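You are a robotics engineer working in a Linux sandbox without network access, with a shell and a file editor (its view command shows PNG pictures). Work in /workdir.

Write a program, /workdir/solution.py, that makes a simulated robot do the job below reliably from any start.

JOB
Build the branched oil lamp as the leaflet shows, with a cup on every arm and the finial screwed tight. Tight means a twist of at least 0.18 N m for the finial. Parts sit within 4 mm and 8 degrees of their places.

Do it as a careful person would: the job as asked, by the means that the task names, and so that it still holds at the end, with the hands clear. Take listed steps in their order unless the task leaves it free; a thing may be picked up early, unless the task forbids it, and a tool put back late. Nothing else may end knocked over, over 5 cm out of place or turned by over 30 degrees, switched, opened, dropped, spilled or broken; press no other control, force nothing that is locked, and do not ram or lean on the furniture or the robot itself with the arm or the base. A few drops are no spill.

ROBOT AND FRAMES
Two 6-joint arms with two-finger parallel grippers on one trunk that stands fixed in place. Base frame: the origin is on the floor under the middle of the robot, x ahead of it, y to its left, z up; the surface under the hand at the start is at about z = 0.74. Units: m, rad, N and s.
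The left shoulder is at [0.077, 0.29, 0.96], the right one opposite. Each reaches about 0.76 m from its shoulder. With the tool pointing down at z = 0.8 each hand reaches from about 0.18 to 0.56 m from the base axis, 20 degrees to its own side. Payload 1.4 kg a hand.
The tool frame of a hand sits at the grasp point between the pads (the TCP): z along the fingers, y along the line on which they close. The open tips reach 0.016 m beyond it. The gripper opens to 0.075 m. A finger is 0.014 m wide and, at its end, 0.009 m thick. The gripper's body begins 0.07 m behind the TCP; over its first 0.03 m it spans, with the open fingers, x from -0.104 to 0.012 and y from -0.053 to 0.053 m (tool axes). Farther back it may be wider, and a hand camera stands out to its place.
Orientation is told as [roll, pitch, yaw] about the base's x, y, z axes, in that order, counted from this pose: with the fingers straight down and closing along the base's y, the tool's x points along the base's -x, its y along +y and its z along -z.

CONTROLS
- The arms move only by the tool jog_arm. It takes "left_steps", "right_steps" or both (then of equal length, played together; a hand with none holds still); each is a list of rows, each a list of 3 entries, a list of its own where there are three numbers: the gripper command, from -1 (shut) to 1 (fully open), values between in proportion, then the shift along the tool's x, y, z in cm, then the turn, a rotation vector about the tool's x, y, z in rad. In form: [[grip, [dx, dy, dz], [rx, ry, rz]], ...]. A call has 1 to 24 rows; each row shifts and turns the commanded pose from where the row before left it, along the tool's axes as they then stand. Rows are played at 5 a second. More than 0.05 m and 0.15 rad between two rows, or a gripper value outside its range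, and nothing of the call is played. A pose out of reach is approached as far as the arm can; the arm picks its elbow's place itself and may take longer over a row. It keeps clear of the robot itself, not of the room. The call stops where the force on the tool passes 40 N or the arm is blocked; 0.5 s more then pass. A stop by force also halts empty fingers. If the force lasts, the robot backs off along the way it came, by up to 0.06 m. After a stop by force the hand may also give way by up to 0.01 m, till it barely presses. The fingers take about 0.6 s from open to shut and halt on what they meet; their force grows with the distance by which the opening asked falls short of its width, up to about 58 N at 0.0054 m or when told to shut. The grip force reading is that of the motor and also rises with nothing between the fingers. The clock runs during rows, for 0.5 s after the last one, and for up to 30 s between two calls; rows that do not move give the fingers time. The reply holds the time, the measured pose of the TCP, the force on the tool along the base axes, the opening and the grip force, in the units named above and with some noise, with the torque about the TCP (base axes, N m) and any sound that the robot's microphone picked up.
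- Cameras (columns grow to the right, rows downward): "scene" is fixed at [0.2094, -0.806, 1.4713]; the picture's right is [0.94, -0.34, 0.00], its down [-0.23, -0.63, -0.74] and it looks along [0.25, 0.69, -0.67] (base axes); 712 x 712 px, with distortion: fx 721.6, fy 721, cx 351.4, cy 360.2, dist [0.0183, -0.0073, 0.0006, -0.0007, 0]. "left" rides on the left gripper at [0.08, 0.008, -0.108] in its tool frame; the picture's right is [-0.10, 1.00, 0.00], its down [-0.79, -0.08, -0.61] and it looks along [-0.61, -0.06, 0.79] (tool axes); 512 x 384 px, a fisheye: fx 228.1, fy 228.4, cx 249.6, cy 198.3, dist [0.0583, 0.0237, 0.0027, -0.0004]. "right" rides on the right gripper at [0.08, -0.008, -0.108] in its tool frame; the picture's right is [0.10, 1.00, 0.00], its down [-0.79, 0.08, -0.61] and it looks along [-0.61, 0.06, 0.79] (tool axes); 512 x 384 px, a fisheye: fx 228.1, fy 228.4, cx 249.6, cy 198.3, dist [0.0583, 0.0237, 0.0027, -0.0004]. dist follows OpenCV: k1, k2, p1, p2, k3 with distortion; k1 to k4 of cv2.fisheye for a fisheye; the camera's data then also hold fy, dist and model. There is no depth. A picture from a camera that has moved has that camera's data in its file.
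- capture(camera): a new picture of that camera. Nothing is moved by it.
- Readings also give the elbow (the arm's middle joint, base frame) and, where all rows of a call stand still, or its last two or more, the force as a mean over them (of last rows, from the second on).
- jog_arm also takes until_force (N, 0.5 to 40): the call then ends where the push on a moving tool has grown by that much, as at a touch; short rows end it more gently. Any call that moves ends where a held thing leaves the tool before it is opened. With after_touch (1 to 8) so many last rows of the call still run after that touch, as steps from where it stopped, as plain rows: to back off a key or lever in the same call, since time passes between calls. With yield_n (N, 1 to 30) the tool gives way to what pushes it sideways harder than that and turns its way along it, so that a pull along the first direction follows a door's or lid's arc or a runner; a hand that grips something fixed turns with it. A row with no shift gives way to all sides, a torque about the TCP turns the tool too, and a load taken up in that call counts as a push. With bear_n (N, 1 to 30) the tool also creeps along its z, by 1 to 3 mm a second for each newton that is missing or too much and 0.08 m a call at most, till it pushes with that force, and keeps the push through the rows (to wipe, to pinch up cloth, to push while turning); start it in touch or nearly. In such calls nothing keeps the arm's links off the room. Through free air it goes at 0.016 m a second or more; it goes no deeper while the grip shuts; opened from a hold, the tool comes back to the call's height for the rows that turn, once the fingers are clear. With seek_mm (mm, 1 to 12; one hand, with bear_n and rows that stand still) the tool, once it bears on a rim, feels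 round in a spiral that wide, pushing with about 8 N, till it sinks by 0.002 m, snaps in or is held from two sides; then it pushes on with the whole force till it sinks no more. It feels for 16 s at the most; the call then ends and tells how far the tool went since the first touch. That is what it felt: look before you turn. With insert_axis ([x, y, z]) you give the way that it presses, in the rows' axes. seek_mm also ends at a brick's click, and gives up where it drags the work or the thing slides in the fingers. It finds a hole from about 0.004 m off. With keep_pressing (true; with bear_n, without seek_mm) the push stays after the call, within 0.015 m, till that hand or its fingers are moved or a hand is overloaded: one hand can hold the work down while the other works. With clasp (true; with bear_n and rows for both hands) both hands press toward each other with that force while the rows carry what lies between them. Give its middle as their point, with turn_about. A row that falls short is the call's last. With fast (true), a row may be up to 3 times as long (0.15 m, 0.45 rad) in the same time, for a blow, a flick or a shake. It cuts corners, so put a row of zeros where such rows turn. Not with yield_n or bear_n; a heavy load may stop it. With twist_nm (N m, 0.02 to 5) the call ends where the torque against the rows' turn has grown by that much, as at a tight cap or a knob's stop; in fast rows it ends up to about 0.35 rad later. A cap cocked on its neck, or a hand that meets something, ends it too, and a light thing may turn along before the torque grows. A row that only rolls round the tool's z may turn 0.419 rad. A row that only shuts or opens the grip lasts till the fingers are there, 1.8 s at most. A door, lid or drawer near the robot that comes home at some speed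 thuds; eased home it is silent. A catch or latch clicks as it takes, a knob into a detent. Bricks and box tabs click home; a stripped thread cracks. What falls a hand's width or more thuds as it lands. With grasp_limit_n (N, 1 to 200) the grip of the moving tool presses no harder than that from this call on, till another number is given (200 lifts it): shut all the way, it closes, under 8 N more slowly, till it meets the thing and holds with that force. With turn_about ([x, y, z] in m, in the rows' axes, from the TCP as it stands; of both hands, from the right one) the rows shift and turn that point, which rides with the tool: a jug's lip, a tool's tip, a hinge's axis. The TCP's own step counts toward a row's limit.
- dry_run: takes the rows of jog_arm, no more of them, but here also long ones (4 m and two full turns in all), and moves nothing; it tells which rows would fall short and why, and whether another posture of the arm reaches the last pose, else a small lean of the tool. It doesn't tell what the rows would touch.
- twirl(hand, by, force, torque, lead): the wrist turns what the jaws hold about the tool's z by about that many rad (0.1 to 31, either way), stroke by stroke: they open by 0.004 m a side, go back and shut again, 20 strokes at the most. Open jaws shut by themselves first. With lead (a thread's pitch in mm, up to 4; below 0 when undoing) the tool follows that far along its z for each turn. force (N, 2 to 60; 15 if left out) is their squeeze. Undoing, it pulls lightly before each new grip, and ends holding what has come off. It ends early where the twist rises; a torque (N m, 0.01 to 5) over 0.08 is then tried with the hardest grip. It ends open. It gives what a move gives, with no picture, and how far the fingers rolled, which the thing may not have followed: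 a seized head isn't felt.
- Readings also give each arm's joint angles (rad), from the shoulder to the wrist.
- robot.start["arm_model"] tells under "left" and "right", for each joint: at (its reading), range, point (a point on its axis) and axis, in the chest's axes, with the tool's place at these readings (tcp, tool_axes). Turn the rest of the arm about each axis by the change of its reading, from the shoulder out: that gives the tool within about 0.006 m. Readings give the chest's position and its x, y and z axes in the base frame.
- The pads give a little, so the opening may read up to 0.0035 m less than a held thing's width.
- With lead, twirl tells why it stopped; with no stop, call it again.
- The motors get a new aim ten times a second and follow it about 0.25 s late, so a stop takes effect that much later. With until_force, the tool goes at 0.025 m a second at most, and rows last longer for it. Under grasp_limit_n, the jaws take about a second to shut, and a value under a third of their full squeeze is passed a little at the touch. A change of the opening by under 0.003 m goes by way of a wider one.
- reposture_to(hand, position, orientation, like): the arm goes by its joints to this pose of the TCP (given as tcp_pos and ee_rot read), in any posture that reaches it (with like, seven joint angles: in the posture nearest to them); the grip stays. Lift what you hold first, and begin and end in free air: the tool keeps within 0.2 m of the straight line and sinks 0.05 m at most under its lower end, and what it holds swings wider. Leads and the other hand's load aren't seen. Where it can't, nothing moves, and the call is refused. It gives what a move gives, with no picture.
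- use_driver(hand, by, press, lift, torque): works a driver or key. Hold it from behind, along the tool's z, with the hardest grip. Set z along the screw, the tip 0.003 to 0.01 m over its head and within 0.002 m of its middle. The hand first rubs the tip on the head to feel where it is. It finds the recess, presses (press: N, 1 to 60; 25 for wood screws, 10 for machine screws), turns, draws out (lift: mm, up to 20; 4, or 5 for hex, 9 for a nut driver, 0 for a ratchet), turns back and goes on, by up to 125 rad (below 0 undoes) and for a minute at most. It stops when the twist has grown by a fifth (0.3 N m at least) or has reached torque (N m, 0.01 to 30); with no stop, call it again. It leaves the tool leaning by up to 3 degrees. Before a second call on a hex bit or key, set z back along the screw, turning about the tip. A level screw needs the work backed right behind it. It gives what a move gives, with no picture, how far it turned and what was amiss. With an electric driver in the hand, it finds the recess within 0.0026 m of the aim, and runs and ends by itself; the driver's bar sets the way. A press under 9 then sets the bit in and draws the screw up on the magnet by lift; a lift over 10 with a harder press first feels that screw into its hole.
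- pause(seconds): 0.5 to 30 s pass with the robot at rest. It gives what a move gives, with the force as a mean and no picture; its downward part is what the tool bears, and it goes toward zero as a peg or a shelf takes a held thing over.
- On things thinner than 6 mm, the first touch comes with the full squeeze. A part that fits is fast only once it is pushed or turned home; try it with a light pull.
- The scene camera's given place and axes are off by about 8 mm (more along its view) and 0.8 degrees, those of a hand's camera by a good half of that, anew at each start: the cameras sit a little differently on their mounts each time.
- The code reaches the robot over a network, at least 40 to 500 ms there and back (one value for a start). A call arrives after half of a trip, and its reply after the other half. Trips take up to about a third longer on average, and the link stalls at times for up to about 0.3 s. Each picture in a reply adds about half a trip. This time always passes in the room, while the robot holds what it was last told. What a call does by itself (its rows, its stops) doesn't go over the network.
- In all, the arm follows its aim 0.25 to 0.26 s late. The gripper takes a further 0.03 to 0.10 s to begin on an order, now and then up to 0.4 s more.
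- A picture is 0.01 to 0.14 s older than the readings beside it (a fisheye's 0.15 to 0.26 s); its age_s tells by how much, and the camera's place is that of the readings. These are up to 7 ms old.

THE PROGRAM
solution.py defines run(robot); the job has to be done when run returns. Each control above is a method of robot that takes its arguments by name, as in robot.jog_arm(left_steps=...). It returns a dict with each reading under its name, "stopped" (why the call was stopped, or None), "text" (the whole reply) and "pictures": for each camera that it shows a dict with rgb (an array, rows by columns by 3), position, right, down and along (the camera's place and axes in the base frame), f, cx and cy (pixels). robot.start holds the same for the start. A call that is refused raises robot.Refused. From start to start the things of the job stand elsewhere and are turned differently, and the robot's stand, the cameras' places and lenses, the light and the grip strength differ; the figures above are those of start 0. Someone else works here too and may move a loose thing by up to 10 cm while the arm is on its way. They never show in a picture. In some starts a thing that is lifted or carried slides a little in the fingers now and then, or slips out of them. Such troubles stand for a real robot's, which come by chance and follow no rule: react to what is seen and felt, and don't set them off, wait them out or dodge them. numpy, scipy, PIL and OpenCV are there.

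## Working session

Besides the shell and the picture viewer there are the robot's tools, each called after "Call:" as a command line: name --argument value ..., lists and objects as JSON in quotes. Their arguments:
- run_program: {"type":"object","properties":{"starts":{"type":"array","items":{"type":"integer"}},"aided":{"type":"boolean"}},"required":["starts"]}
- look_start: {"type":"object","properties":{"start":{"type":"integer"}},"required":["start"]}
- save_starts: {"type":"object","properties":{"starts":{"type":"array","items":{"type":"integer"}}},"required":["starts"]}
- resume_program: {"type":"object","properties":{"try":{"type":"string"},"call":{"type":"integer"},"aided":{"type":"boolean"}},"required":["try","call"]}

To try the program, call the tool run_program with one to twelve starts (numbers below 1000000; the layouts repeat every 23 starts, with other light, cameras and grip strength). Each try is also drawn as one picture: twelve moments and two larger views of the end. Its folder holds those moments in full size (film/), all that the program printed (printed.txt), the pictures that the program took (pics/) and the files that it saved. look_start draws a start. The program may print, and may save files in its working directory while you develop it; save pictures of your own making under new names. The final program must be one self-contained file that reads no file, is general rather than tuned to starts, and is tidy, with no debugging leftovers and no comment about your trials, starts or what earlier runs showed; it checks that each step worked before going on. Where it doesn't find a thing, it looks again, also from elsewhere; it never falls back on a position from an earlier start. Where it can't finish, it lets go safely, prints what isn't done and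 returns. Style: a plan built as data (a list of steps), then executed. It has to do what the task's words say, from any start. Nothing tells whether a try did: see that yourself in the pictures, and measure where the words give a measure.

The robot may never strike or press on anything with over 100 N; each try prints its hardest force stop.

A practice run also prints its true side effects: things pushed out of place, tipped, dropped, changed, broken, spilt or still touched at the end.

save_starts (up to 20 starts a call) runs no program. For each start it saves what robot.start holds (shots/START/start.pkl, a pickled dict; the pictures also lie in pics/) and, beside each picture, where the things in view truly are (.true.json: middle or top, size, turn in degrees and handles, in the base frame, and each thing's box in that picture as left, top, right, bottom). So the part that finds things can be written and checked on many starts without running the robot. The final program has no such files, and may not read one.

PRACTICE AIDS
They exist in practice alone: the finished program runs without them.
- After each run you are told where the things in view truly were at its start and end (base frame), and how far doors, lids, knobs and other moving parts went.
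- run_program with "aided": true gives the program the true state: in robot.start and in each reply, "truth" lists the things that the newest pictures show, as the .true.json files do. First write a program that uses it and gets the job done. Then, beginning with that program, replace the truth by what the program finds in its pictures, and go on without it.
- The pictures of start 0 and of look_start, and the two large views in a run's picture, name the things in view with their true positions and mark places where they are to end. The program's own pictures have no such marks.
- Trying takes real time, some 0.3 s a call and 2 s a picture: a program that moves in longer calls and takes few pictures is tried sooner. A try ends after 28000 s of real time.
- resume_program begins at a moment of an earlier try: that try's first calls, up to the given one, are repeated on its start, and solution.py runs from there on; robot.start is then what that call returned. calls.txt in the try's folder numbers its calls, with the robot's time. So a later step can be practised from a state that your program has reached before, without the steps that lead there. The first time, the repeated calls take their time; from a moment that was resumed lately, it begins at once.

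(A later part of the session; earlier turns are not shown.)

```bash
cd /workdir; cat src/job.py
```

```text
# ---------------------------------------------------------------- the steps of the job

def cheapest(plans):
    return min(plans, key=lambda plan: plan[0], default=None)


def stage(bench, thing, zones=(), grace=0.0):
    """Puts a part in a free and handy place, outside the lamp's room and these zones; tells whether there was a way."""
    zones = lamp_zones(bench) + list(zones)
    if thing.host is None:
        best = cheapest((cost, hand, grasp) for hand in bench.hands
                        for cost, grasp, _, _ in plan_stagings(bench, hand, thing, zones, grace))
        if not best:
            return False
        pick(bench, best[1], thing, best[2])
    best = cheapest(plan_stagings(bench, thing.host, thing, zones))
    if not best:
        raise Trouble(f'there is no room to put the {thing.kind} down')
    put_down(bench, thing.host, *best[2:])
    return True


def clear_one(bench, zones, but=None):
    """Takes one part out of some zones, the deepest that can be taken; tells whether there was one."""
    depths = {thing: leeway(zones, skin_of([thing.solid])).min() for thing in bench.loose() if thing is not but}
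    return any(stage(bench, thing, zones) for thing in sorted(depths, key=depths.get) if depths[thing] < 0)


def find_parts(bench):
    """Finds all parts. One that does not sit surely in the fingers is put down, to be found anew."""
    if bench.eyes.map is None:
        bench.survey()
    bench.find_missing()
    if bench.missing()['foot']:
        raise Trouble('the foot is not to be seen')
    for thing in bench.held():
        if not thing.host.sure:
            stage(bench, thing)


def place_foot(bench):
    """Clears the workplace and the way there, and slides the foot to it. Once parts are on it, less will do."""
    for attempt in range(5):
        distance, turn = (0.05, 0.28) if bench.mounted('dish') or attempt > 2 else (0.02, 0.2)
        if bench.yaw_known and np.linalg.norm(bench.lamp.at[:3, 3] - workplace(bench)) < distance and askew(bench.lamp.at) < turn:
            return
        for thing in bench.held():
            stage(bench, thing)
        for _ in range(16):
            if not clear_one(bench, lamp_zones(bench)):
                break
        best = cheapest((cost, hand, grasp, end) for hand in bench.hands for cost, grasp, end in plan_slides(bench, hand))
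        if best:
            slide(bench, *best[1:])
    if not bench.mounted('cross hub'):
        raise Trouble('the foot has not come to its place')


def advance(bench, thing):
    """Takes a part one move further on a way to its seat, by one hand or by both; tells whether there was such a way."""
    hands = [thing.host] if thing.host else sorted(bench.hands, key=lambda hand: np.linalg.norm(shoulder(hand.side) - thing.middle))
    direct = cheapest(plan for hand in hands for plan in plan_direct(bench, hand, thing))
    if direct:
        if thing.host:
            seat(bench, direct[1])
        else:
            pick(bench, direct[1].hand, thing, direct[1].grasps)
        return True
    for giver in hands * bool(thing.kind in HUBS or thing.place[2, 2] < 0.9 or thing.host):
        passing = plan_pass(bench, giver, thing)
        if passing:
            if thing.host:
                hand_over(bench, giver, *passing[1:])
            else:
                pick(bench, giver, thing, passing[0])
            return True
    return False


def make_way(bench, things):
    """Moves something so that one of these parts may get to its seat; tells whether anything could be moved."""
    if bench.held():
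        return stage(bench, bench.held()[0])
    return (clear_one(bench, lamp_zones(bench))
            or any(stage(bench, thing, grace=grace) for grace in (0.0, 0.002, 0.004) for thing in things)
            or any(clear_one(bench, [approach_zone(thing)], thing) for thing in things))


def mount(bench, kind, count):
    """Brings the number of parts of a kind on the lamp up to this count."""
    for _ in range(14):
        if len(bench.mounted(kind)) >= count:
            return
        things = bench.held() or sorted(bench.loose(kind), key=lambda thing: np.linalg.norm(thing.middle - bench.lamp.middle))
        if not any(advance(bench, thing) for thing in things if thing.kind == kind) and not make_way(bench, things):
            raise Trouble(f'no {kind} can be taken')
    raise Trouble(f'the {kind} does not get to its seat')


def tighten_finial(bench):
    """Takes hold of the finial once more, unless it is known to be tight."""
    finial = bench.mounted('finial')[0]
    if not bench.tight:
        grasps = Grasps.drawn('finial', bench.rng, True)
        best = cheapest(plan for hand in bench.hands for plan in plan_mounts(bench, hand, finial, grasps))
        if best:
            way = best[1]
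            finial.at = pose(way.seats[:3, :3], finial.at[:3, 3])
            reach_for(bench, way.hand, finial, way.grasps)
            take_hold(way.hand, finial, way.grasps)
            if screw(bench, way):
                release(bench, way)
    if not bench.tight:
        raise Trouble('the finial is not tight')


def inspect(bench):
    """Makes sure that all cups are still on their arms, and takes the hands away."""
    views = bench.look_round(apply(bench.lamp.at, 0.16 * EZ), (-0.9, 0.0, 0.9), 0.6, 0.22, 0.12)
    for cup in bench.mounted('cup'):
        check_seat(bench, cup, views, 0.003)
    for hand in bench.hands:
        bench.park(hand)


LEAFLET = [('dish', 1), ('short baluster', 1), ('cross hub', 1), ('long arm', 4), ('cup', 4), ('tall baluster', 1),
           ('straight hub', 1), ('short arm', 2), ('cup', 2), ('bowl', 1), ('finial', 1)]
ORDER = [kind for kind, count in LEAFLET for _ in range(count)]
PLAN = ([('find the parts', find_parts, ()), ('place the foot', place_foot, ())]
        + [(f'mount {kind} {ORDER[:k + 1].count(kind)} of {COUNTS[kind]}', mount, (kind, ORDER[:k + 1].count(kind)))
           for k, kind in enumerate(ORDER)]
        + [('tighten the finial', tighten_finial, ()), ('inspect the lamp', inspect, ())])
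SETBACKS = 6                        # how often one step may go wrong


def leave(bench):
    """Puts down what the hands hold, and takes them away."""
    for hand in bench.hands:
        try:
            if hand.load:
                stage(bench, hand.load)
            bench.park(hand)
        except (Trouble, hand.robot.Refused) as trouble:
            print(f'leaving: {trouble}')


def carry_out(bench, plan):
    """Carries out the steps in order. After a setback it begins again: a step that is already done costs nothing."""
    setbacks, done = [0] * len(plan), 0
    while done < len(plan):
        name, step, arguments = plan[done]
        try:
            step(bench, *arguments)
            done += 1
        except (Trouble, bench.eyes.robot.Refused) as trouble:
            print(f'{name}: {trouble}')
            if isinstance(trouble, Slip):
                bench.lose(trouble.thing)
            setbacks[done] += 1
            if setbacks[done] == SETBACKS:
                leave(bench)
                return [name for name, _, _ in plan[done:]]
            if setbacks[done] % 2 == 0:
                for hand in bench.hands:
                    hand.sure = False
            done = 0
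    return []


def run(robot):
    undone = carry_out(Bench(robot), PLAN)
    print('Not done: ' + ', '.join(undone) if undone else 'The lamp is built.')
```

```bash
cd /workdir; cat src/skills.py
```

```text
# ---------------------------------------------------------------- taking and putting

LIGHT, FIRM, HARDEST = 12, 30, 200  # grip forces
LIFT = 13                           # how much of the lamp's weight a hand takes, within its payload


@contextmanager
def retreating(retreat):
    """Gets a hand out of a tight place before a trouble is passed on."""
    try:
        yield
    except Trouble:
        retreat()
        raise


def in_hand(hand, thing, place):
    """Makes a thing the hand's own. Between the pads it may slide and swing; it rolls only in a loose hold."""
    degrees = (1, 4, 1) if hand.hold.firm else (8, 6, 8) if thing.kind in HUBS else (2, 5, 2)
    thing.put(hand, place, spread((2, 0.7, 2), degrees, inv(hand.tool) @ place))


def still_there(bench, thing, views):
    """Fits a thing that is about to be taken to new pictures; tells whether they show it. Of the lamp, the rod will do."""
    there = bench.confirm(thing, views) or bench.brass_at(thing, views)[0] > 0.45
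    return thing is bench.lamp and borne_out(bench.refit(thing.family[:2], views, True)[thing.guests[0]]) > 0.45 or there


def reach_for(bench, hand, thing, grasp):
    """Brings the open fingers round a thing, by what the hand's camera shows."""
    passed = thing.host is hand.other
    hand.grip(grasp.opening)
    bench.go(hand, drawn_back(thing.place @ grasp.start, STANDOFF))
    with retreating(lambda: hand.glide(drawn_back(thing.place @ grasp.start, STANDOFF))):
        for back in (0.02, 0.0):
            views = [bench.eyes.look(hand)] + [hand.other.view] * passed
            gone = [] if passed else bench.gone(views[0])
            if thing not in gone and not still_there(bench, thing, views):
                gone.append(thing)
            for lost in gone * (not passed):
                bench.lose(lost)
            if gone:
                raise Trouble(f'the {gone[0].kind} is not where it was')
            hand.settle(drawn_back(thing.place @ grasp.start, back), 0.002 if back else 0.0012)


def take_hold(hand, thing, grasp, force=FIRM):
    place = thing.place @ grasp.start @ inv(grasp.tools)
    place = moved(place, -apply(inv(hand.tool) @ place, grasp.pinch)[1] * hand.tool[:3, 1])
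    hand.grip(0.0, grasp_limit_n=force)
    log('  width %.1f of %.1f' % (hand.width * 1e3, grasp.width * 1e3))
    if not -0.005 < hand.width - grasp.width < 0.003:
        hand.grip(grasp.opening)
        hand.glide(drawn_back(hand.tool, STANDOFF))
        raise Trouble(f'the fingers did not close on the {thing.kind} as they should')
    hand.hold = grasp
    in_hand(hand, thing, place)


def see_hold(bench, hand, others=()):
    """Finds how a part sits in the fingers; tells whether the pictures show it there."""
    thing = hand.load
    if hand.width < 0.003:
        raise Slip(thing)
    hand.sure = bench.confirm(thing, [bench.eyes.look(hand), *others])
    return hand.sure


def check_hold(bench, hand, others=()):
    if not see_hold(bench, hand, others):
        raise Trouble(f'the {hand.load.kind} does not sit in the fingers as it should')


def pick(bench, hand, thing, grasp):
    reach_for(bench, hand, thing, grasp)
    take_hold(hand, thing, grasp)
    hand.glide(moved(hand.tool, 0.04 * EZ))
    check_hold(bench, hand)


def let_go(hand, place, host=None):
    """Eases a part's weight on to the table or its host, opens the fingers and draws them back."""
    hand.contact = hand.weight * EZ
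    with suppress(Slip):
        hand.glide(hand.tool)
        hand.grip(hand.hold.width + SLACK)
    hand.contact, hand.bias, hand.opening = np.zeros(3), np.zeros(6), hand.hold.width + SLACK
    if host:
        hand.load.put(host, place, play(hand.load.kind))
    else:
        hand.load.lay(place)
    hand.glide(drawn_back(hand.tool, 0.045))


def put_down(bench, hand, place, lean):
    """Sets a part down on the table, and finds where it has come to rest."""
    thing = hand.load
    bench.go(hand, moved(place, 0.03 * EZ) @ hand.grasp)
    if see_hold(bench, hand):
        hand.settle(moved(place, 0.006 * EZ) @ hand.grasp, 0.002)
    hand.glide(moved(place, -0.002 * EZ) @ hand.grasp, 0.004)
    if lean:
        touch = thing.shape.skin[(thing.shape.skin @ place[2, :3]).argmin()]
        place = place @ shift(*touch) @ pose(spin(0, np.sign(place[2, 1]) * lean)) @ shift(*-touch)
        place[2, 3] = TABLE - (thing.shape.skin @ place[2, :3]).min()
    let_go(hand, place)
    if not hand.sure or bench.confirm(thing, [bench.eyes.look(hand)]) < 0.8:
        bench.lose(thing)
        bench.find_missing()


def drag(hand, start, end):
    """Slides the held lamp from one place on the table to another, with most of its weight in the hand."""
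    way = (end - start)[:3, 3]
    hand.contact = (hand.weight - LIFT) * (EZ - 0.5 * way / max(np.linalg.norm(way), 0.01))
    hand.follow([between(start, end, s) @ hand.grasp for s in np.linspace(0, 1, 3 + pieces(np.linalg.norm(way), 0.01))])
    log('  slid', untwist(inv(end @ hand.grasp) @ hand.tool) * U, hand.force, hand.width)


def feel_yaw(hand, place, grasp):
    """Turns the place of the lamp as its square rod is turned, by the rod's widths from three bearings."""
    bearings, widths, yaws = [], [], np.radians(np.arange(-45, 45, 0.5))
    for turn in (-0.25, 0.25, 0.0):
        hand.grip(0.02)
        hand.glide(place @ pose(spin(2, turn)) @ grasp, shake=True)
        hand.grip(0.0, grasp_limit_n=LIGHT)
        x, y = (inv(place) @ hand.tool)[:2, 1]
        bearings, widths = bearings + [np.arctan2(y, x)], widths + [hand.width]
    off = yaws[:, None] - bearings
    misses = widths - 0.008 * (np.abs(np.cos(off)) + np.abs(np.sin(off)))
    best = (misses.var(1) + 0.3 * misses.mean(1) ** 2).argmin()
    log('  felt', np.array(bearings), np.array(widths) * 1e3, np.degrees(yaws[best]), misses[best] * 1e3)
    return place @ pose(spin(2, yaws[best]))


def slide(bench, hand, grasp, goal):
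    """Slides the lamp over the table by its rod. It turns only while it slides, so a long turn takes some swaying."""
    def standing():
        place = foot.place
        return pose(swing(place[:3, 2], EZ) @ place[:3, :3], np.r_[apply(place, grasp.pinch)[:2], TABLE])

    foot = bench.lamp
    reach_for(bench, hand, foot, grasp)
    take_hold(hand, foot, grasp, HARDEST)
    start = standing()
    distance, turn = gap(start, goal)
    sways = [(-1) ** k * SWAY for k in range(int(np.ceil((turn / 5 - distance) / 0.04)))]
    corners = np.array([start[:3, 3]] + [goal[:3, 3] + sway for sway in sways + [0]])
    along = np.r_[0, np.cumsum(np.linalg.norm(np.diff(corners, axis=0), axis=1) + 0.001)]
    for corner, share in zip(corners[1:], along[1:] / along[-1]):
        drag(hand, standing(), pose(between(start, goal, share)[:3, :3], corner))
    for _ in range(2):
        if gap(standing(), goal)[0] > 0.01:
            drag(hand, standing(), goal)
    place, hand.contact = standing(), hand.weight * EZ
    hand.glide(hand.tool)
    let_go(hand, feel_yaw(hand, place, inv(place) @ hand.tool) if hand.width > 0.0083 else place)
    bench.yaw_known = True
    bench.align_lamp()


def hand_over(bench, giver, take, place):
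    taker, thing = giver.other, giver.load
    bench.go(giver, place @ giver.grasp)
    check_hold(bench, giver)
    reach_for(bench, taker, thing, take)
    take_hold(taker, thing, take)
    giver.grip(giver.hold.width + SLACK)
    giver.glide(drawn_back(giver.tool, 0.05))
    check_hold(bench, taker, [bench.eyes.look(giver)])
    bench.park(giver)


# ---------------------------------------------------------------- mounting

GAP = 0.003                         # how far above its host a part is lined up
TAPS = 0.0007 * np.sqrt(np.arange(18))[:, None] * spin(2, 2.4 * np.arange(18))[:, :, 0]       # where to try, round the aim


def watch_seat(bench, way, view):
    """A low picture of a seat by the free hand, across the line of sight of another picture, and out of the way."""
    other = unit((view.at[:3, 3] - way.mouth) * (1, 1, 0))
    return bench.watch(way.hand.other, way.mouth, lambda toward: -2.5 * (toward @ other) ** 2 - 4 * (toward[:, 2] - 0.3) ** 2,
                       0.12, 0.035, Obstacles((way.path(), 0.004)))


def line_up(bench, way, watchers):
    """Brings a held part just over its seat, by pictures that show both; gives the hands that now watch the seat."""
    hand, thing = way.hand, way.hand.load
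    host = bench.mounted('bowl')[0] if way.kind == 'finial' else way.hosts         # the bowl hides most of the rod
    views = [bench.eyes.glance(each) for each in [hand] + watchers]
    views += watch_seat(bench, way, views[-1])
    things = [thing, host] + [host.host] * (host.kind in (*HUBS, 'bowl'))
    for doubtful in (thing, host, None):
        seen = bench.refit(things, views, True, way.mouth)
        if min(borne_out(seen[thing]), borne_out(seen[host])) > 0.45:
            break
        if doubtful and borne_out(seen[doubtful]) <= 0.45:
            bench.confirm(doubtful, views)
    log('  off', untwist(inv(way.hosts.place @ way.seats) @ thing.place) * U - [0, 0, lead(way.kind) * 1000, 0, 0, 0])
    if borne_out(seen[thing]) < 0.35:
        hand.sure = False
        raise Trouble(f'the {thing.kind} does not sit in the fingers as it should')
    if borne_out(seen[host]) < 0.25:
        bench.lose(bench.lamp)
        raise Trouble(f'the {host.kind} is not where it was')
    hand.settle(way.aim(lead(way.kind) + GAP), 0.001)
    return [hand.other] * (len(views) > 1)


def tap(way, aside, depth=0.006):
    """Sets a part down on its host, a little beside its aim; tells how far it got below the host's top."""
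    top = lead(way.kind)
    way.hand.follow([moved(way.aim(top + height), aside) for height in np.r_[GAP, GAP, -np.arange(0, depth + 0.001, 0.003)]])
    log('  tap', aside[:2] * 1e3, (way.hand.tool - way.aim(top))[:3, 3] * 1e3)
    return top - way.height


def enter(way):
    """Taps a part on its host, here and there about its aim, till it goes in; tells whether it did."""
    return any(tap(way, aside) > 0.003 for aside in TAPS)


def find_thread(way):
    """Taps the finial on the rod till it drops on to the thread. That is only a little way, so the rod's top is felt first."""
    def top_at(side):
        hand.glide(moved(hand.tool, 0.007 * EZ))
        return tap(way, side * hand.tool[:3, 1], 0.009)

    hand = way.hand
    for _ in range(2):
        hand.load.at = hand.load.at @ shift(z=min(top_at(-0.006), top_at(0.006)))
    return any(tap(way, 1.4 * aside, 0.009) > 0.0012 for aside in TAPS)


def sink(way, height):
    """Lowers a part to a height over its seat, stretch by stretch, wiggling it where it sticks; tells whether it got there."""
    for _ in range(12):
        goal = max(height, way.height - 0.02)
        way.hand.glide(way.aim(goal), 0.005, shake=goal == height)
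        if way.height > goal + 0.007:
            turns = [pose(spin(2, yaw)) for yaw in (0.1, 0.2, 0.1, 0, -0.1, -0.2, -0.1, 0)]
            way.hand.follow([way.aim(goal + 0.005, turn) for turn in turns], True)
            log('  wiggled', (way.height - goal) * 1e3)
        if goal == height or way.height > goal + 0.012:
            break
    return way.height < height + 0.007


def lift_off(way, height):
    """Lifts a part off its seat, stretch by stretch; tells whether it came."""
    for _ in range(12):
        way.hand.glide(way.aim(min(way.height + 0.025, height)), 0.006)
        if way.height > height - 0.004:
            return True
    return False


def plug(bench, way, watchers):
    """Pushes an arm's peg down its socket, or a cup down its pin; tells whether the pictures show it there."""
    sink(way, -0.003)
    bench.refit([way.hand.load, way.hosts], [bench.eyes.glance(each) for each in [way.hand] + watchers], True, way.mouth)
    log('  plugged', untwist(inv(way.hosts.place @ way.seats) @ way.hand.load.place) * U)
    return way.height < 0.003


def thread(bench, way, watchers):
    """Lowers a part down the rod; tells whether it went."""
    hand, thing = way.hand, way.hand.load
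    if way.pivot:
        if not sink(way, way.turning):
            return False
        place, grasp = thing.place, hand.hold.as_held(hand)
        hand.grip(0.0, grasp_limit_n=LIGHT)
        hand.follow([place @ grasp.pivoted(s * way.pivot).tools for s in np.linspace(0, 1, 12)])
        hand.grip(0.0, grasp_limit_n=FIRM)
        in_hand(hand, thing, place)
        bench.confirm(thing, [bench.eyes.glance(hand)])
    return sink(way, way.drop - 0.001) or bool(way.pivot)


class Strokes:
    """The strokes by which a hand turns the finial down its thread."""
    PITCH, TRAVEL = 0.00125 / (2 * np.pi), 0.0065       # how far it sinks for each rad, and in all
    SNUG, TIGHT = 0.15, 0.35                            # twists, as they are read: the joints' friction is in them

    def __init__(self, hand):
        self.hand, self.home, self.axis, self.turned = hand, hand.tool, hand.load.place[:3, 3], 0.0

    def aim(self, angle, lift=0.0):
        """The tool's pose at some angle into a stroke."""
        sunk = min(self.PITCH * (self.turned + angle), self.TRAVEL)
        return moved(shift(*self.axis) @ pose(spin(2, -angle)) @ shift(*-self.axis) @ self.home, (lift - sunk) * EZ)

    @property
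    def angle(self):
        return -untwist(self.hand.tool @ inv(self.home))[5]

    @property
    def twist(self):
        return min(self.hand.torque[2], -self.hand.torque @ self.hand.reading[:3, 2])

    def turn(self):
        """Makes a stroke; tells whether the finial has come to bear. A free stroke shows where the thread's axis lies."""
        hand, start = self.hand, self.hand.tool
        with suppress(Slip):
            stop = hand.follow([self.aim(angle) for angle in np.linspace(self.angle, STROKE, 21)[1:]], twist_nm=self.SNUG)
            log('  stroke %.1f %.2f' % (self.turned, self.angle), stop, 'off', (hand.tool - self.aim(self.angle))[:3, 3] * 1e3, 'F', hand.force, 'T', hand.torque, '%.2f w %.1f' % (self.twist, hand.width * 1e3))
            if not stop and self.twist < self.SNUG:
                stroke = (hand.tool @ inv(start))[:2, :2]
                self.axis[:2] = np.linalg.solve(np.eye(2) - stroke, hand.tool[:2, 3] - stroke @ start[:2, 3])
                return False
        return True

    def holds(self):
        """Whether the thread holds the finial against a light pull."""
        tool = self.hand.tool
        self.hand.glide(moved(tool, 0.008 * EZ), 0.003)
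        log('  pulled', (self.hand.tool - tool)[:3, 3] * 1e3)
        return (self.hand.tool - tool)[2, 3] < 0.003

    def regrip(self, force):
        """Goes back with open fingers, for the next stroke."""
        hand, angle = self.hand, self.angle
        with suppress(Slip):
            hand.glide(hand.tool, shake=True)
            hand.grip(0.042)
        hand.opening = 0.042
        hand.follow([self.aim(back, 0.004) for back in np.linspace(angle, 0, 2 + pieces(abs(angle), 0.12))])
        self.turned += angle
        with suppress(Trouble):
            hand.settle(self.aim(0), 0.0015)
        hand.grip(0.0, grasp_limit_n=force)
        log('  regrip', force, 'off', (hand.tool - self.aim(0))[:3, 3] * 1e3, 'w %.1f' % (hand.width * 1e3))
        if hand.width < 0.012:
            raise Slip(hand.load)

    def tighten(self):
        """Makes a stroke by small steps, till the twist has twice been read as tight; tells whether it has."""
        twists = [0.0]
        with suppress(Slip):
            for angle in np.arange(0.05, STROKE, 0.05):
                self.hand.follow([self.aim(angle)])
                twists.append(self.twist)
                log('  tighten %.3f %.3f' % (angle, self.angle), 'off', (self.hand.tool - self.aim(self.angle))[:3, 3] * 1e3, 'F', self.hand.force, 'T', self.hand.torque, '%.2f w %.1f' % (self.twist, self.hand.width * 1e3))
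                if min(twists[-2:]) > self.TIGHT:
                    return True
        return False


def screw(bench, way, watchers=()):
    """Starts the finial on its thread and turns it till it is tight; tells whether the thread took it."""
    hand = way.hand
    hand.contact = (hand.weight + 3) * EZ
    hand.glide(hand.tool, shake=True)
    strokes = Strokes(hand)
    snug, hand.contact = strokes.turn(), hand.weight * EZ
    hand.glide(hand.tool, shake=True)
    if not strokes.holds():
        hand.contact = np.zeros(3)
        return False
    for _ in range(24):
        strokes.regrip(HARDEST if snug else FIRM)
        bench.tight = snug and strokes.tighten()
        if bench.tight:
            break
        snug = strokes.twist > strokes.SNUG if snug else strokes.turn()
    return True


def sits(bench, thing, views, slack):
    """Whether the pictures show a part on its seat. It can't lie deeper than that: there the host's place is at fault."""
    if not views or bench.confirm(thing, views) < 0.6:
        return False
    off = inv(thing.seat) @ thing.at
    log('  sits', untwist(off) * U)
    return np.linalg.norm(off[:2, 3]) < 0.0035 + slack and -0.006 < off[2, 3] < 0.003 + slack and off[2, 2] > np.cos(0.12 + 30 * slack)


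def check_seat(bench, thing, views, slack=0.0):
    """Makes sure that a part is on its seat, with a closer look if these pictures leave a doubt."""
    if not sits(bench, thing, views, slack):
        thing.at, views = thing.seat, bench.look_round(thing.middle, (-0.8, 0.0, 0.8), 0.5, 0.12, 0.04)
        bench.refit([thing.host], views)
        if not sits(bench, thing, views, slack):
            host = thing.host
            bench.lose(thing)
            raise Trouble(f'the {thing.kind} does not sit on the {host.kind}')


def insert(bench, way):
    """Gets a held part from over its seat on to it, in several tries; gives the hands that watch."""
    begin, finish = (find_thread, screw) if way.kind == 'finial' else (enter, thread if way.kind in HEIGHTS else plug)
    watchers = line_up(bench, way, [])
    for _ in range(4):
        watchers = line_up(bench, way, watchers)
        if begin(way) and finish(bench, way, watchers):
            return watchers
        if not lift_off(way, lead(way.kind) + GAP):
            return watchers
    raise Trouble(f'the {way.kind} does not go on the {way.hosts.kind}')


def release(bench, way, watchers=()):
    """Lets a mounted part go, and checks that it sits right."""
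    thing = way.hand.load
    log('  end', untwist(inv(way.hosts.place @ way.seats) @ thing.place) * U)
    thing.seat = way.seats
    let_go(way.hand, way.hosts.place @ thing.seat, way.hosts)
    check_seat(bench, thing, [bench.eyes.glance(each) for each in (way.hand, *watchers)])


def seat(bench, way):
    """Mounts the part that a hand holds."""
    above, watchers = lead(way.kind) + hover(way.kind), []
    bench.go(way.hand, way.aim(above))
    check_hold(bench, way.hand)
    with retreating(lambda: lift_off(way, above)), suppress(Slip):
        watchers = insert(bench, way)
    release(bench, way, watchers)
```

```bash
cd /workdir; cat src/bench.py; cat src/grasp.py
```

```text
# ---------------------------------------------------------------- what is known of the table

UNSEEN = np.vstack([box((250, 650), (-300, 200), (950, 958), 0.02).skin, box((200, 700), 1600, (810, 815), 0.03).skin,
                    box((0, 400), 1600, (0, 5), 0.03).placed(pose(spin(1, -1.08), (0.64, 0, 0.76))).skin])
ASTRAY = turned([(0, 0), (110, 0), (110, 225), (0, 225)], 0.015).skin       # where a lamp that was moved may have its rod
SPOTS = np.array([(x, y, TABLE) for x in (0.36, 0.6) for y in (-0.45, -0.15, 0.15, 0.45)])


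class Bench:
    """The hands, the things on the table, and what stands in the way."""
    LOW, HIGH = np.array([0.12, -0.8, TABLE - 0.0325]), np.array([0.8, 0.8, TABLE + 0.07])

    def __init__(self, robot):
        self.hands = [Hand(robot, side) for side in SIDES]
        self.hands[0].other, self.hands[1].other = self.hands[::-1]
        self.eyes, self.things, self.rng = Eyes(robot, self.hands), [], np.random.default_rng(0)
        self.fixed, self.last_seen, self.astray = Obstacles((UNSEEN, 0), (TRUNK, 0)), [], np.zeros((0, 3))
        self.lamp, self.yaw_known, self.tight = None, False, False

    def loose(self, kind=None):
        """The parts that are not on the lamp."""
        return [thing for thing in self.things if thing not in self.lamp.family and kind in (None, thing.kind)]

    def mounted(self, kind):
        return [thing for thing in self.lamp.family if thing.kind == kind] if self.lamp else []

    def held(self):
        return [hand.load for hand in self.hands if hand.load]

    def missing(self):
        return {kind: count - sum(thing.kind == kind for thing in self.things) for kind, count in COUNTS.items()}

    def solids(self, without=()):
        return [thing.solid for thing in self.things if thing not in without]

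    def obstacles(self, without=()):
        return self.fixed + Obstacles((skin_of(self.solids(without)), 0), (self.astray, 0))

    def around(self, hand):
        """All that a hand has to keep clear of."""
        return self.obstacles(hand.guests) + Obstacles((skin_of(hand.other.solids()), 0.015))

    def go(self, hand, tool):
        """Brings a hand to a pose through free air; the other hand makes way if it has to, unless it holds a part out."""
        q = hand.linkage.joints(tool)[0]
        crowded = Obstacles((skin_of(hand.other.solids()), 0), table=False).room(hand.solids(q[None]))[0] < 0.025
        if crowded and not hand.other.load or not hand.travel(q, self.around(hand), True):
            if not hand.other.load:
                self.park(hand.other)
            if not hand.travel(q, self.around(hand), True):
                raise Trouble(f'the {hand.side} hand finds no way')

    def park(self, hand):
        if np.abs(hand.q - PARKED).max() > 0.1:
            hand.travel(PARKED, self.around(hand))

    def watch(self, hand, target, liking, distance=0.13, radius=0.03, avoid=Obstacles()):
        """A picture of a point from a direction that is liked; none if the hand finds no place for it."""
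        obstacles = self.around(hand) + avoid
        blockers = [(shape, at) for shape, at in self.solids() * (radius < 0.1) + hand.other.solids(seen=True) + self.clutter.screens
                    if shape.depth(apply(inv(at), target)) > 0.012]
        for q, _ in zip(self.eyes.viewpoint(hand, target, obstacles, blockers, distance, liking, radius), range(3)):
            if hand.travel(q, obstacles):
                return [self.eyes.look(hand)]
        return []

    def look_round(self, target, bearings, rise, distance, radius):
        """Pictures of a point by the nearer hand, from several bearings about its own."""
        hand = min(self.hands, key=lambda hand: np.linalg.norm(shoulder(hand.side) - target))
        toward, views = unit((shoulder(hand.side) - target) * (1, 1, 0)), []
        self.park(hand.other)
        for bearing in bearings:
            liked = unit(spin(2, bearing) @ toward + rise * EZ)
            views += self.watch(hand, target, lambda directions: 6 * directions @ liked, distance, radius)
        return views

    def survey(self):
        """Looks all over the table, and finds the parts."""
        views = []
        for hand in self.hands:
            self.park(hand.other)
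            views += [self.eyes.capture(hand) for q in SURVEY if hand.travel(q, self.around(hand))]
        self.park(self.hands[-1])
        views = self.eyes.chart(views)
        self.clutter = Clutter(views, self.hands[0].linkage.base(self.hands[0].linkage.numbers))
        self.search(views, self.LOW, self.HIGH)

    def search(self, views, low, high):
        """Finds missing parts in a box of space."""
        for thing in Search(views, self.solids(), self.clutter).run(low, high, self.missing()):
            self.clutter.erase(*thing.solid)
            thing.lay(thing.at)
            if thing.kind == 'foot':
                if self.lamp is None:
                    self.lamp = thing
                    Thing('rod', thing.at).put(thing, thing.at, spread(0.2, 0.1))
                self.lamp.lay(pose(self.lamp.at[:3, :3], np.r_[thing.at[:2, 3], TABLE]))
                self.things, self.yaw_known = self.things + self.lamp.family, bool(self.mounted('cross hub'))
                self.align_lamp()
            else:
                self.things.append(thing)
                self.adopt(thing)
        self.clutter.update()
        self.fixed = Obstacles((self.clutter.points, 0.001), (apply(self.clutter.base, TRUNK), 0))
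        if not any(self.missing().values()):
            self.astray = np.zeros((0, 3))

    def adopt(self, thing):
        """Counts a part that is found on its seat as mounted; so too one well down the rod, and the finial on its top."""
        highest = 0.012 if thing.kind == 'finial' else max(lead(thing.kind) - 0.035, 0.005)
        for host, seat in sorted(free_seats(self, thing.kind), key=lambda entry: gap(entry[0].place @ entry[1], thing.at)[1]):
            x, y, z = thing.middle - apply(host.place @ seat, thing.shape.middle)
            if np.hypot(x, y) < 0.008 and -0.01 < z < highest:
                self.tight, thing.seat = False, seat
                return thing.put(host, host.place @ seat, play(thing.kind))
        return None

    def find_missing(self):
        """Looks for missing parts where they were last seen, and then all over the table."""
        near = self.last_seen or [SPOTS.mean(0)]
        for spot in self.last_seen + sorted(SPOTS, key=lambda spot: np.linalg.norm(spot - near, axis=1).min()):
            if any(self.missing().values()):
                views = self.look_round(spot, (-1.3, -0.5, 0.0, 0.5, 1.3), 1.2, 0.22, 0.1)
                reach = np.array([0.19, 0.19, 1.0])
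                self.search(views, np.maximum(spot - reach, self.LOW), np.minimum(spot + reach, self.HIGH))
                if self.lamp in self.things and np.linalg.norm(self.lamp.at[:3, 3] - spot) < 0.15:
                    self.search(views, self.lamp.at[:3, 3] - (0.15, 0.15, 0), self.lamp.at[:3, 3] + (0.15, 0.15, 0.28))
        self.last_seen = []

    def lose(self, thing):
        """Gives up the belief of where a thing is, but keeps clear of that place. The lamp is found again as a whole."""
        self.last_seen.append(np.r_[thing.middle[:2], TABLE])
        if thing not in self.held():
            self.astray = np.vstack([self.astray, skin_of([member.solid for member in thing.family])]
                                    + [apply(thing.at, ASTRAY)] * (thing is self.lamp))
        self.things = [other for other in self.things if other not in thing.family]
        thing.put(None, thing.place, thing.doubt)

    def align_lamp(self):
        """Looks at the lamp from two sides to learn just where it stands, and how its hubs are turned."""
        foot, family, tries = self.lamp, self.lamp.family, []
        views = self.look_round(apply(foot.at, 0.11 * EZ), (-0.7, 0.7), 0.7, 0.19, 0.1)
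        start = [thing.at for thing in family]
        for yaw in np.radians(np.arange(0, 360, 10) if self.mounted('cross hub') else [0]):
            foot.at = start[0] @ pose(spin(2, yaw))
            seen = self.refit(family[:2] + [thing for thing in family if 'hub' in thing.kind or thing.kind in HUBS], views, True)
            tries.append((borne_out(sum(seen.values(), [])), [thing.at for thing in family]))
            for thing, at in zip(family, start):
                thing.at = at
        for thing, at in zip(family, max(tries, key=lambda entry: entry[0])[1]):
            thing.at = at

    def refit(self, things, views, sweep=False, focus=None):
        """Fits things to new pictures, most of all about a point of focus; gives each thing's sightings."""
        seen = {}
        for thing in things:
            for link, _ in thing.chain:
                link.information = getattr(link, 'doubt', link.information)
            others, near = self.solids([thing]) + self.clutter.screens, None if focus is None else apply(inv(thing.place), focus)
            seen[thing] = [Sighting(view, thing.shape, [(view, True)] + thing.chain,
                                    in_the_way(others, view, thing.middle, thing.shape.radius), thing.kind != 'rod', near)
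                           for view in views]
        fit(sum(seen.values(), []), SWEPT if sweep else SWEPT[2:], sweep)
        for hand in self.hands:
            if hand.view in views and np.abs(hand.view.q - hand.q).max() < 0.01:
                hand.trust(hand.view)
        return seen

    def confirm(self, thing, views):
        """Fits a thing to new pictures, from more first guesses if it seems to have shifted; tells how surely it is there."""
        start, tries = thing.at, []
        doubt = np.linalg.cholesky(np.linalg.inv(thing.doubt))
        for attempt in range(36):
            thing.at = start @ twist(doubt @ self.rng.normal(0, 1.8 if attempt > 1 else 0, 6))
            sightings = sightings_of(thing, views, self.solids([thing]) + self.clutter.screens, fixed=True)
            thing.information = thing.doubt
            fit(sightings, SWEPT if attempt % 2 else WIDE, attempt % 2)
            tries.append((borne_out(sightings) + 0.1 * (attempt == 0), thing.at, [s.chain[0][0].at for s in sightings]))
            if max(entry[0] for entry in tries) > (0.75 if attempt < 10 else 0.5):
                break
        share, thing.at, cameras = max(tries, key=lambda entry: entry[0])
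        before = [view.at for view in views]
        if share > 0.2:
            for view, at in zip(views, cameras):
                if view is not thing.chain[0][0]:
                    view.at = at
            sightings = self.refit([thing], views)[thing]
            if borne_out(sightings) > 0.4 or likeness(sightings) > 0.35:
                return borne_out(sightings) + likeness(sightings) / 2
        thing.at = start
        for view, at in zip(views, before):
            view.at = at
        return 0.0

    def brass_at(self, thing, views):
        """From one where the pictures show brass all over a thing's place, to minus one; and at how many points."""
        points, seen = apply(thing.place, thing.shape.probes[0]), []
        screens = self.clutter.screens + [self.clutter.top] + [other.solid for other in self.things if other.kind == 'rod']
        for view in views:
            shown = view.sample(view.clear, points) > 0.9
            for shape, at in screens:
                shown &= ~shape.hides(apply(inv(at), points), apply(inv(at), view.at[:3, 3]))
            seen.extend(view.sample(widened(view.evidence, 2), points[shown]))
        return sum(seen) / (len(seen) + 5), len(seen)

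    def gone(self, view):
        """The things on the table that a picture should show, and does not."""
        near = [thing for thing in self.things if thing.host is None and np.linalg.norm(thing.middle - view.at[:3, 3]) < 0.35]
        return [thing for thing in near for brass, count in [self.brass_at(thing, [view])] if count > 40 and brass < -0.3]


# ---------------------------------------------------------------- ways to hold the parts

def pinch(centre, axis, width, about=None, firm=True):
    """A line (mm) along which the fingers can close on a part, and an axis about which that line may be turned.

    A firm pinch holds the part well enough to mount it."""
    return np.array(centre) / 1000, unit(axis), width / 1000, about, firm


def arm_pinches(reach):
    pinches, bends = [pinch((0, 0, z), EY, 11.2) for z in (9, 10, 11, 12)], np.insert(arm_bends(reach), 1, 0, 1)
    for a, b in zip(bends[:3], bends[1:]):
        for s in (0.35, 0.5, 0.65):
            pinches.append(pinch(a + s * (b - a), EY, 6.9, unit(b - a), False))
    ends = [((0, 0, -0.3), EZ, 30.8), ((0, 0, -11), EX, 7), ((reach, 0, 23.6), EX, 18.8, EZ), ((reach / 2 - 1, 0, 12), EX, reach + 9)]
    return pinches + [pinch(*end, firm=False) for end in ends if end[2] < 65] * 2


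PINCHES = {
    'foot': [pinch((0, 0, z), axis, 9) for z in (50, 65, 80, 110, 165, 185) for axis in (EX, EY)],
    'dish': [pinch((0, 0, 16), EY, 24, EZ)],
    'short baluster': [pinch((0, 0, 15), EY, 35.8, EZ), pinch((0, 0, 15), EZ, 30, firm=False)],
    'tall baluster': [pinch((0, 0, 30), EY, 26.8, EZ), pinch((0, 0, 58), EY, 24.8, EZ), pinch((0, 0, 30), EZ, 60, firm=False)],
    'cross hub': [pinch((0, 0, 10), axis, 58.2) for axis in (EX, EY)] * 2
    + [pinch(21 * side, EZ, 18, firm=False) for side in (EX, EY, -EX, -EY)],
    'straight hub': [pinch((0, 0, 10), EY, 22.2), pinch((0, 0, 10), EX, 58.2)] * 2
    + [pinch((x, 0, 9), EY, 22.2, firm=False) for x in (-19, 19)],
    'long arm': arm_pinches(85),
    'short arm': arm_pinches(48.6),
    'cup': [pinch((0, 0, 24), EY, 40.6, EZ)] * 3 + [pinch((0, 0, 1), EY, 19, EZ, False)],
    'bowl': [pinch((0, 0, 33), EY, 53, EZ)] * 3 + [pinch((0, 0, 2), EY, 24.6, EZ, False)],
    'finial': [pinch((0, 0, 7), EY, 26.8, EZ)],
}


class Grasps:
    """A stack of tool poses on a part, in the part's axes.

    Each has the part's width there, how wide the fingers come, how far beyond the TCP they pinch, a cost, whether it is
    firm, and the pose in which the fingers come: a lying arm may be met askew, for they turn it as they close."""

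    def __init__(self, tools, width, opening, depth, cost, firm, start=None):
        self.tools, self.width, self.opening, self.depth, self.cost, self.firm = tools, width, opening, depth, cost, firm
        self.start = tools if start is None else start

    def __len__(self):
        return len(self.width)

    def __getitem__(self, index):
        return Grasps(*(np.asarray(column)[index] for column in vars(self).values()))

    def repeated(self, count):
        return self[None][np.zeros(count, int)]

    @property
    def pinch(self):
        """The point of the part between the pads."""
        return self.tools[..., :3, 3] + self.tools[..., :3, 2] * np.asarray(self.depth)[..., None]

    def pivoted(self, angle):
        """The grasps after the tool has turned about the line along which the fingers close."""
        R = self.tools[..., :3, :3] @ spin(1, angle)
        tools = pose(R, self.pinch - R[..., 2] * np.asarray(self.depth)[..., None])
        return Grasps(tools, self.width, self.opening, self.depth, self.cost, self.firm)

    @classmethod
    def drawn(cls, kind, rng, firm, place=None, count=40000):
        """Grasps at random on the firm pinches of a part, or on all; given its place, such as clear the table."""
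        pinches, columns = [p for p in PINCHES[kind] if p[4] or not firm], []
        n, up = count // len(pinches), EZ if place is None else place[2, :3]
        for centre, axis, width, about, _ in pinches:
            y = np.outer(rng.choice((-1, 1), 5 * n), axis)
            if about is not None:
                y = Rotation.from_rotvec(np.outer(rng.uniform(0, 2 * np.pi, 5 * n), about)).apply(y)
            y = y[np.argsort(np.abs(y @ up) + 0.05 * rng.random(5 * n))[:n]]
            z = unit(np.cross(y, rng.normal(size=(n, 3)) + 1.2 * np.cross(y, up)))
            if kind == 'finial' and firm:           # from above, with a lean that keeps the wrist off its stops
                z = unit(np.cross(y, EZ) * rng.uniform(0.15, 0.35, (n, 1)) - EZ)
            depth = rng.uniform(0.011, 0.013, n) if kind == 'finial' and firm else rng.uniform(-0.004, 0.012, n)
            x, spare = np.cross(y, z), rng.choice((0.006, 0.01, 0.016), n)
            aside = np.clip(rng.normal(0.003 * (x @ up), 0.002), -0.004, 0.004) * (not firm)
            skew = rng.uniform(-0.75, 0.75, n) * rng.integers(0, 2, n) * (width < 0.008 and about is not None)
            opening = np.minimum(width + spare + 0.025 * np.abs(skew), Hand.OPEN)
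            if place is not None:
                above = apply(place, centre)[2] - TABLE + aside * (x @ up) - 0.007 * np.abs(x @ up)
                above -= (opening / 2 + 0.009) * np.abs(y @ up) + rng.uniform(0.0007, 0.003, n)
                depth = np.maximum(depth, 0.016 - above / np.maximum(-z @ up, 1e-3))
            cost = 5000 * (depth - 0.002) ** 2 + 20000 * aside ** 2 + 0.003 / spare + 2 * np.abs(skew)
            cost += 0.6 * firm * np.arccos(np.clip(-z[:, 2], -1, 1)) ** 2
            if kind in HUBS and about is EZ:        # an arm's thin disc is easily missed, most of all from its flat side
                cost += 2 * (1 - np.abs(y @ axis)) + 500 * np.maximum(depth - 0.013 + 0.006 * np.abs(z[:, 2]), 0)
            tools = pose(np.stack([x, y, z], -1), aside[:, None] * x - depth[:, None] * z)
            start = pose(Rotation.from_rotvec(np.outer(skew, up)).as_matrix(), centre) @ tools
            columns.append((moved(tools, centre), np.full(n, width), opening, depth, cost, np.full(n, firm), start))
        grasps = cls(*map(np.concatenate, zip(*columns)))
        return grasps[grasps.depth < 0.0135]

    def as_held(self, hand):
        """This grasp, as it has turned out in the hand."""
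        return Grasps(hand.grasp, self.width, self.opening, apply(inv(hand.grasp), self.pinch)[2], 0.0, self.firm)


def drawn_back(tool, distance):
    return tool @ shift(z=-distance)
```

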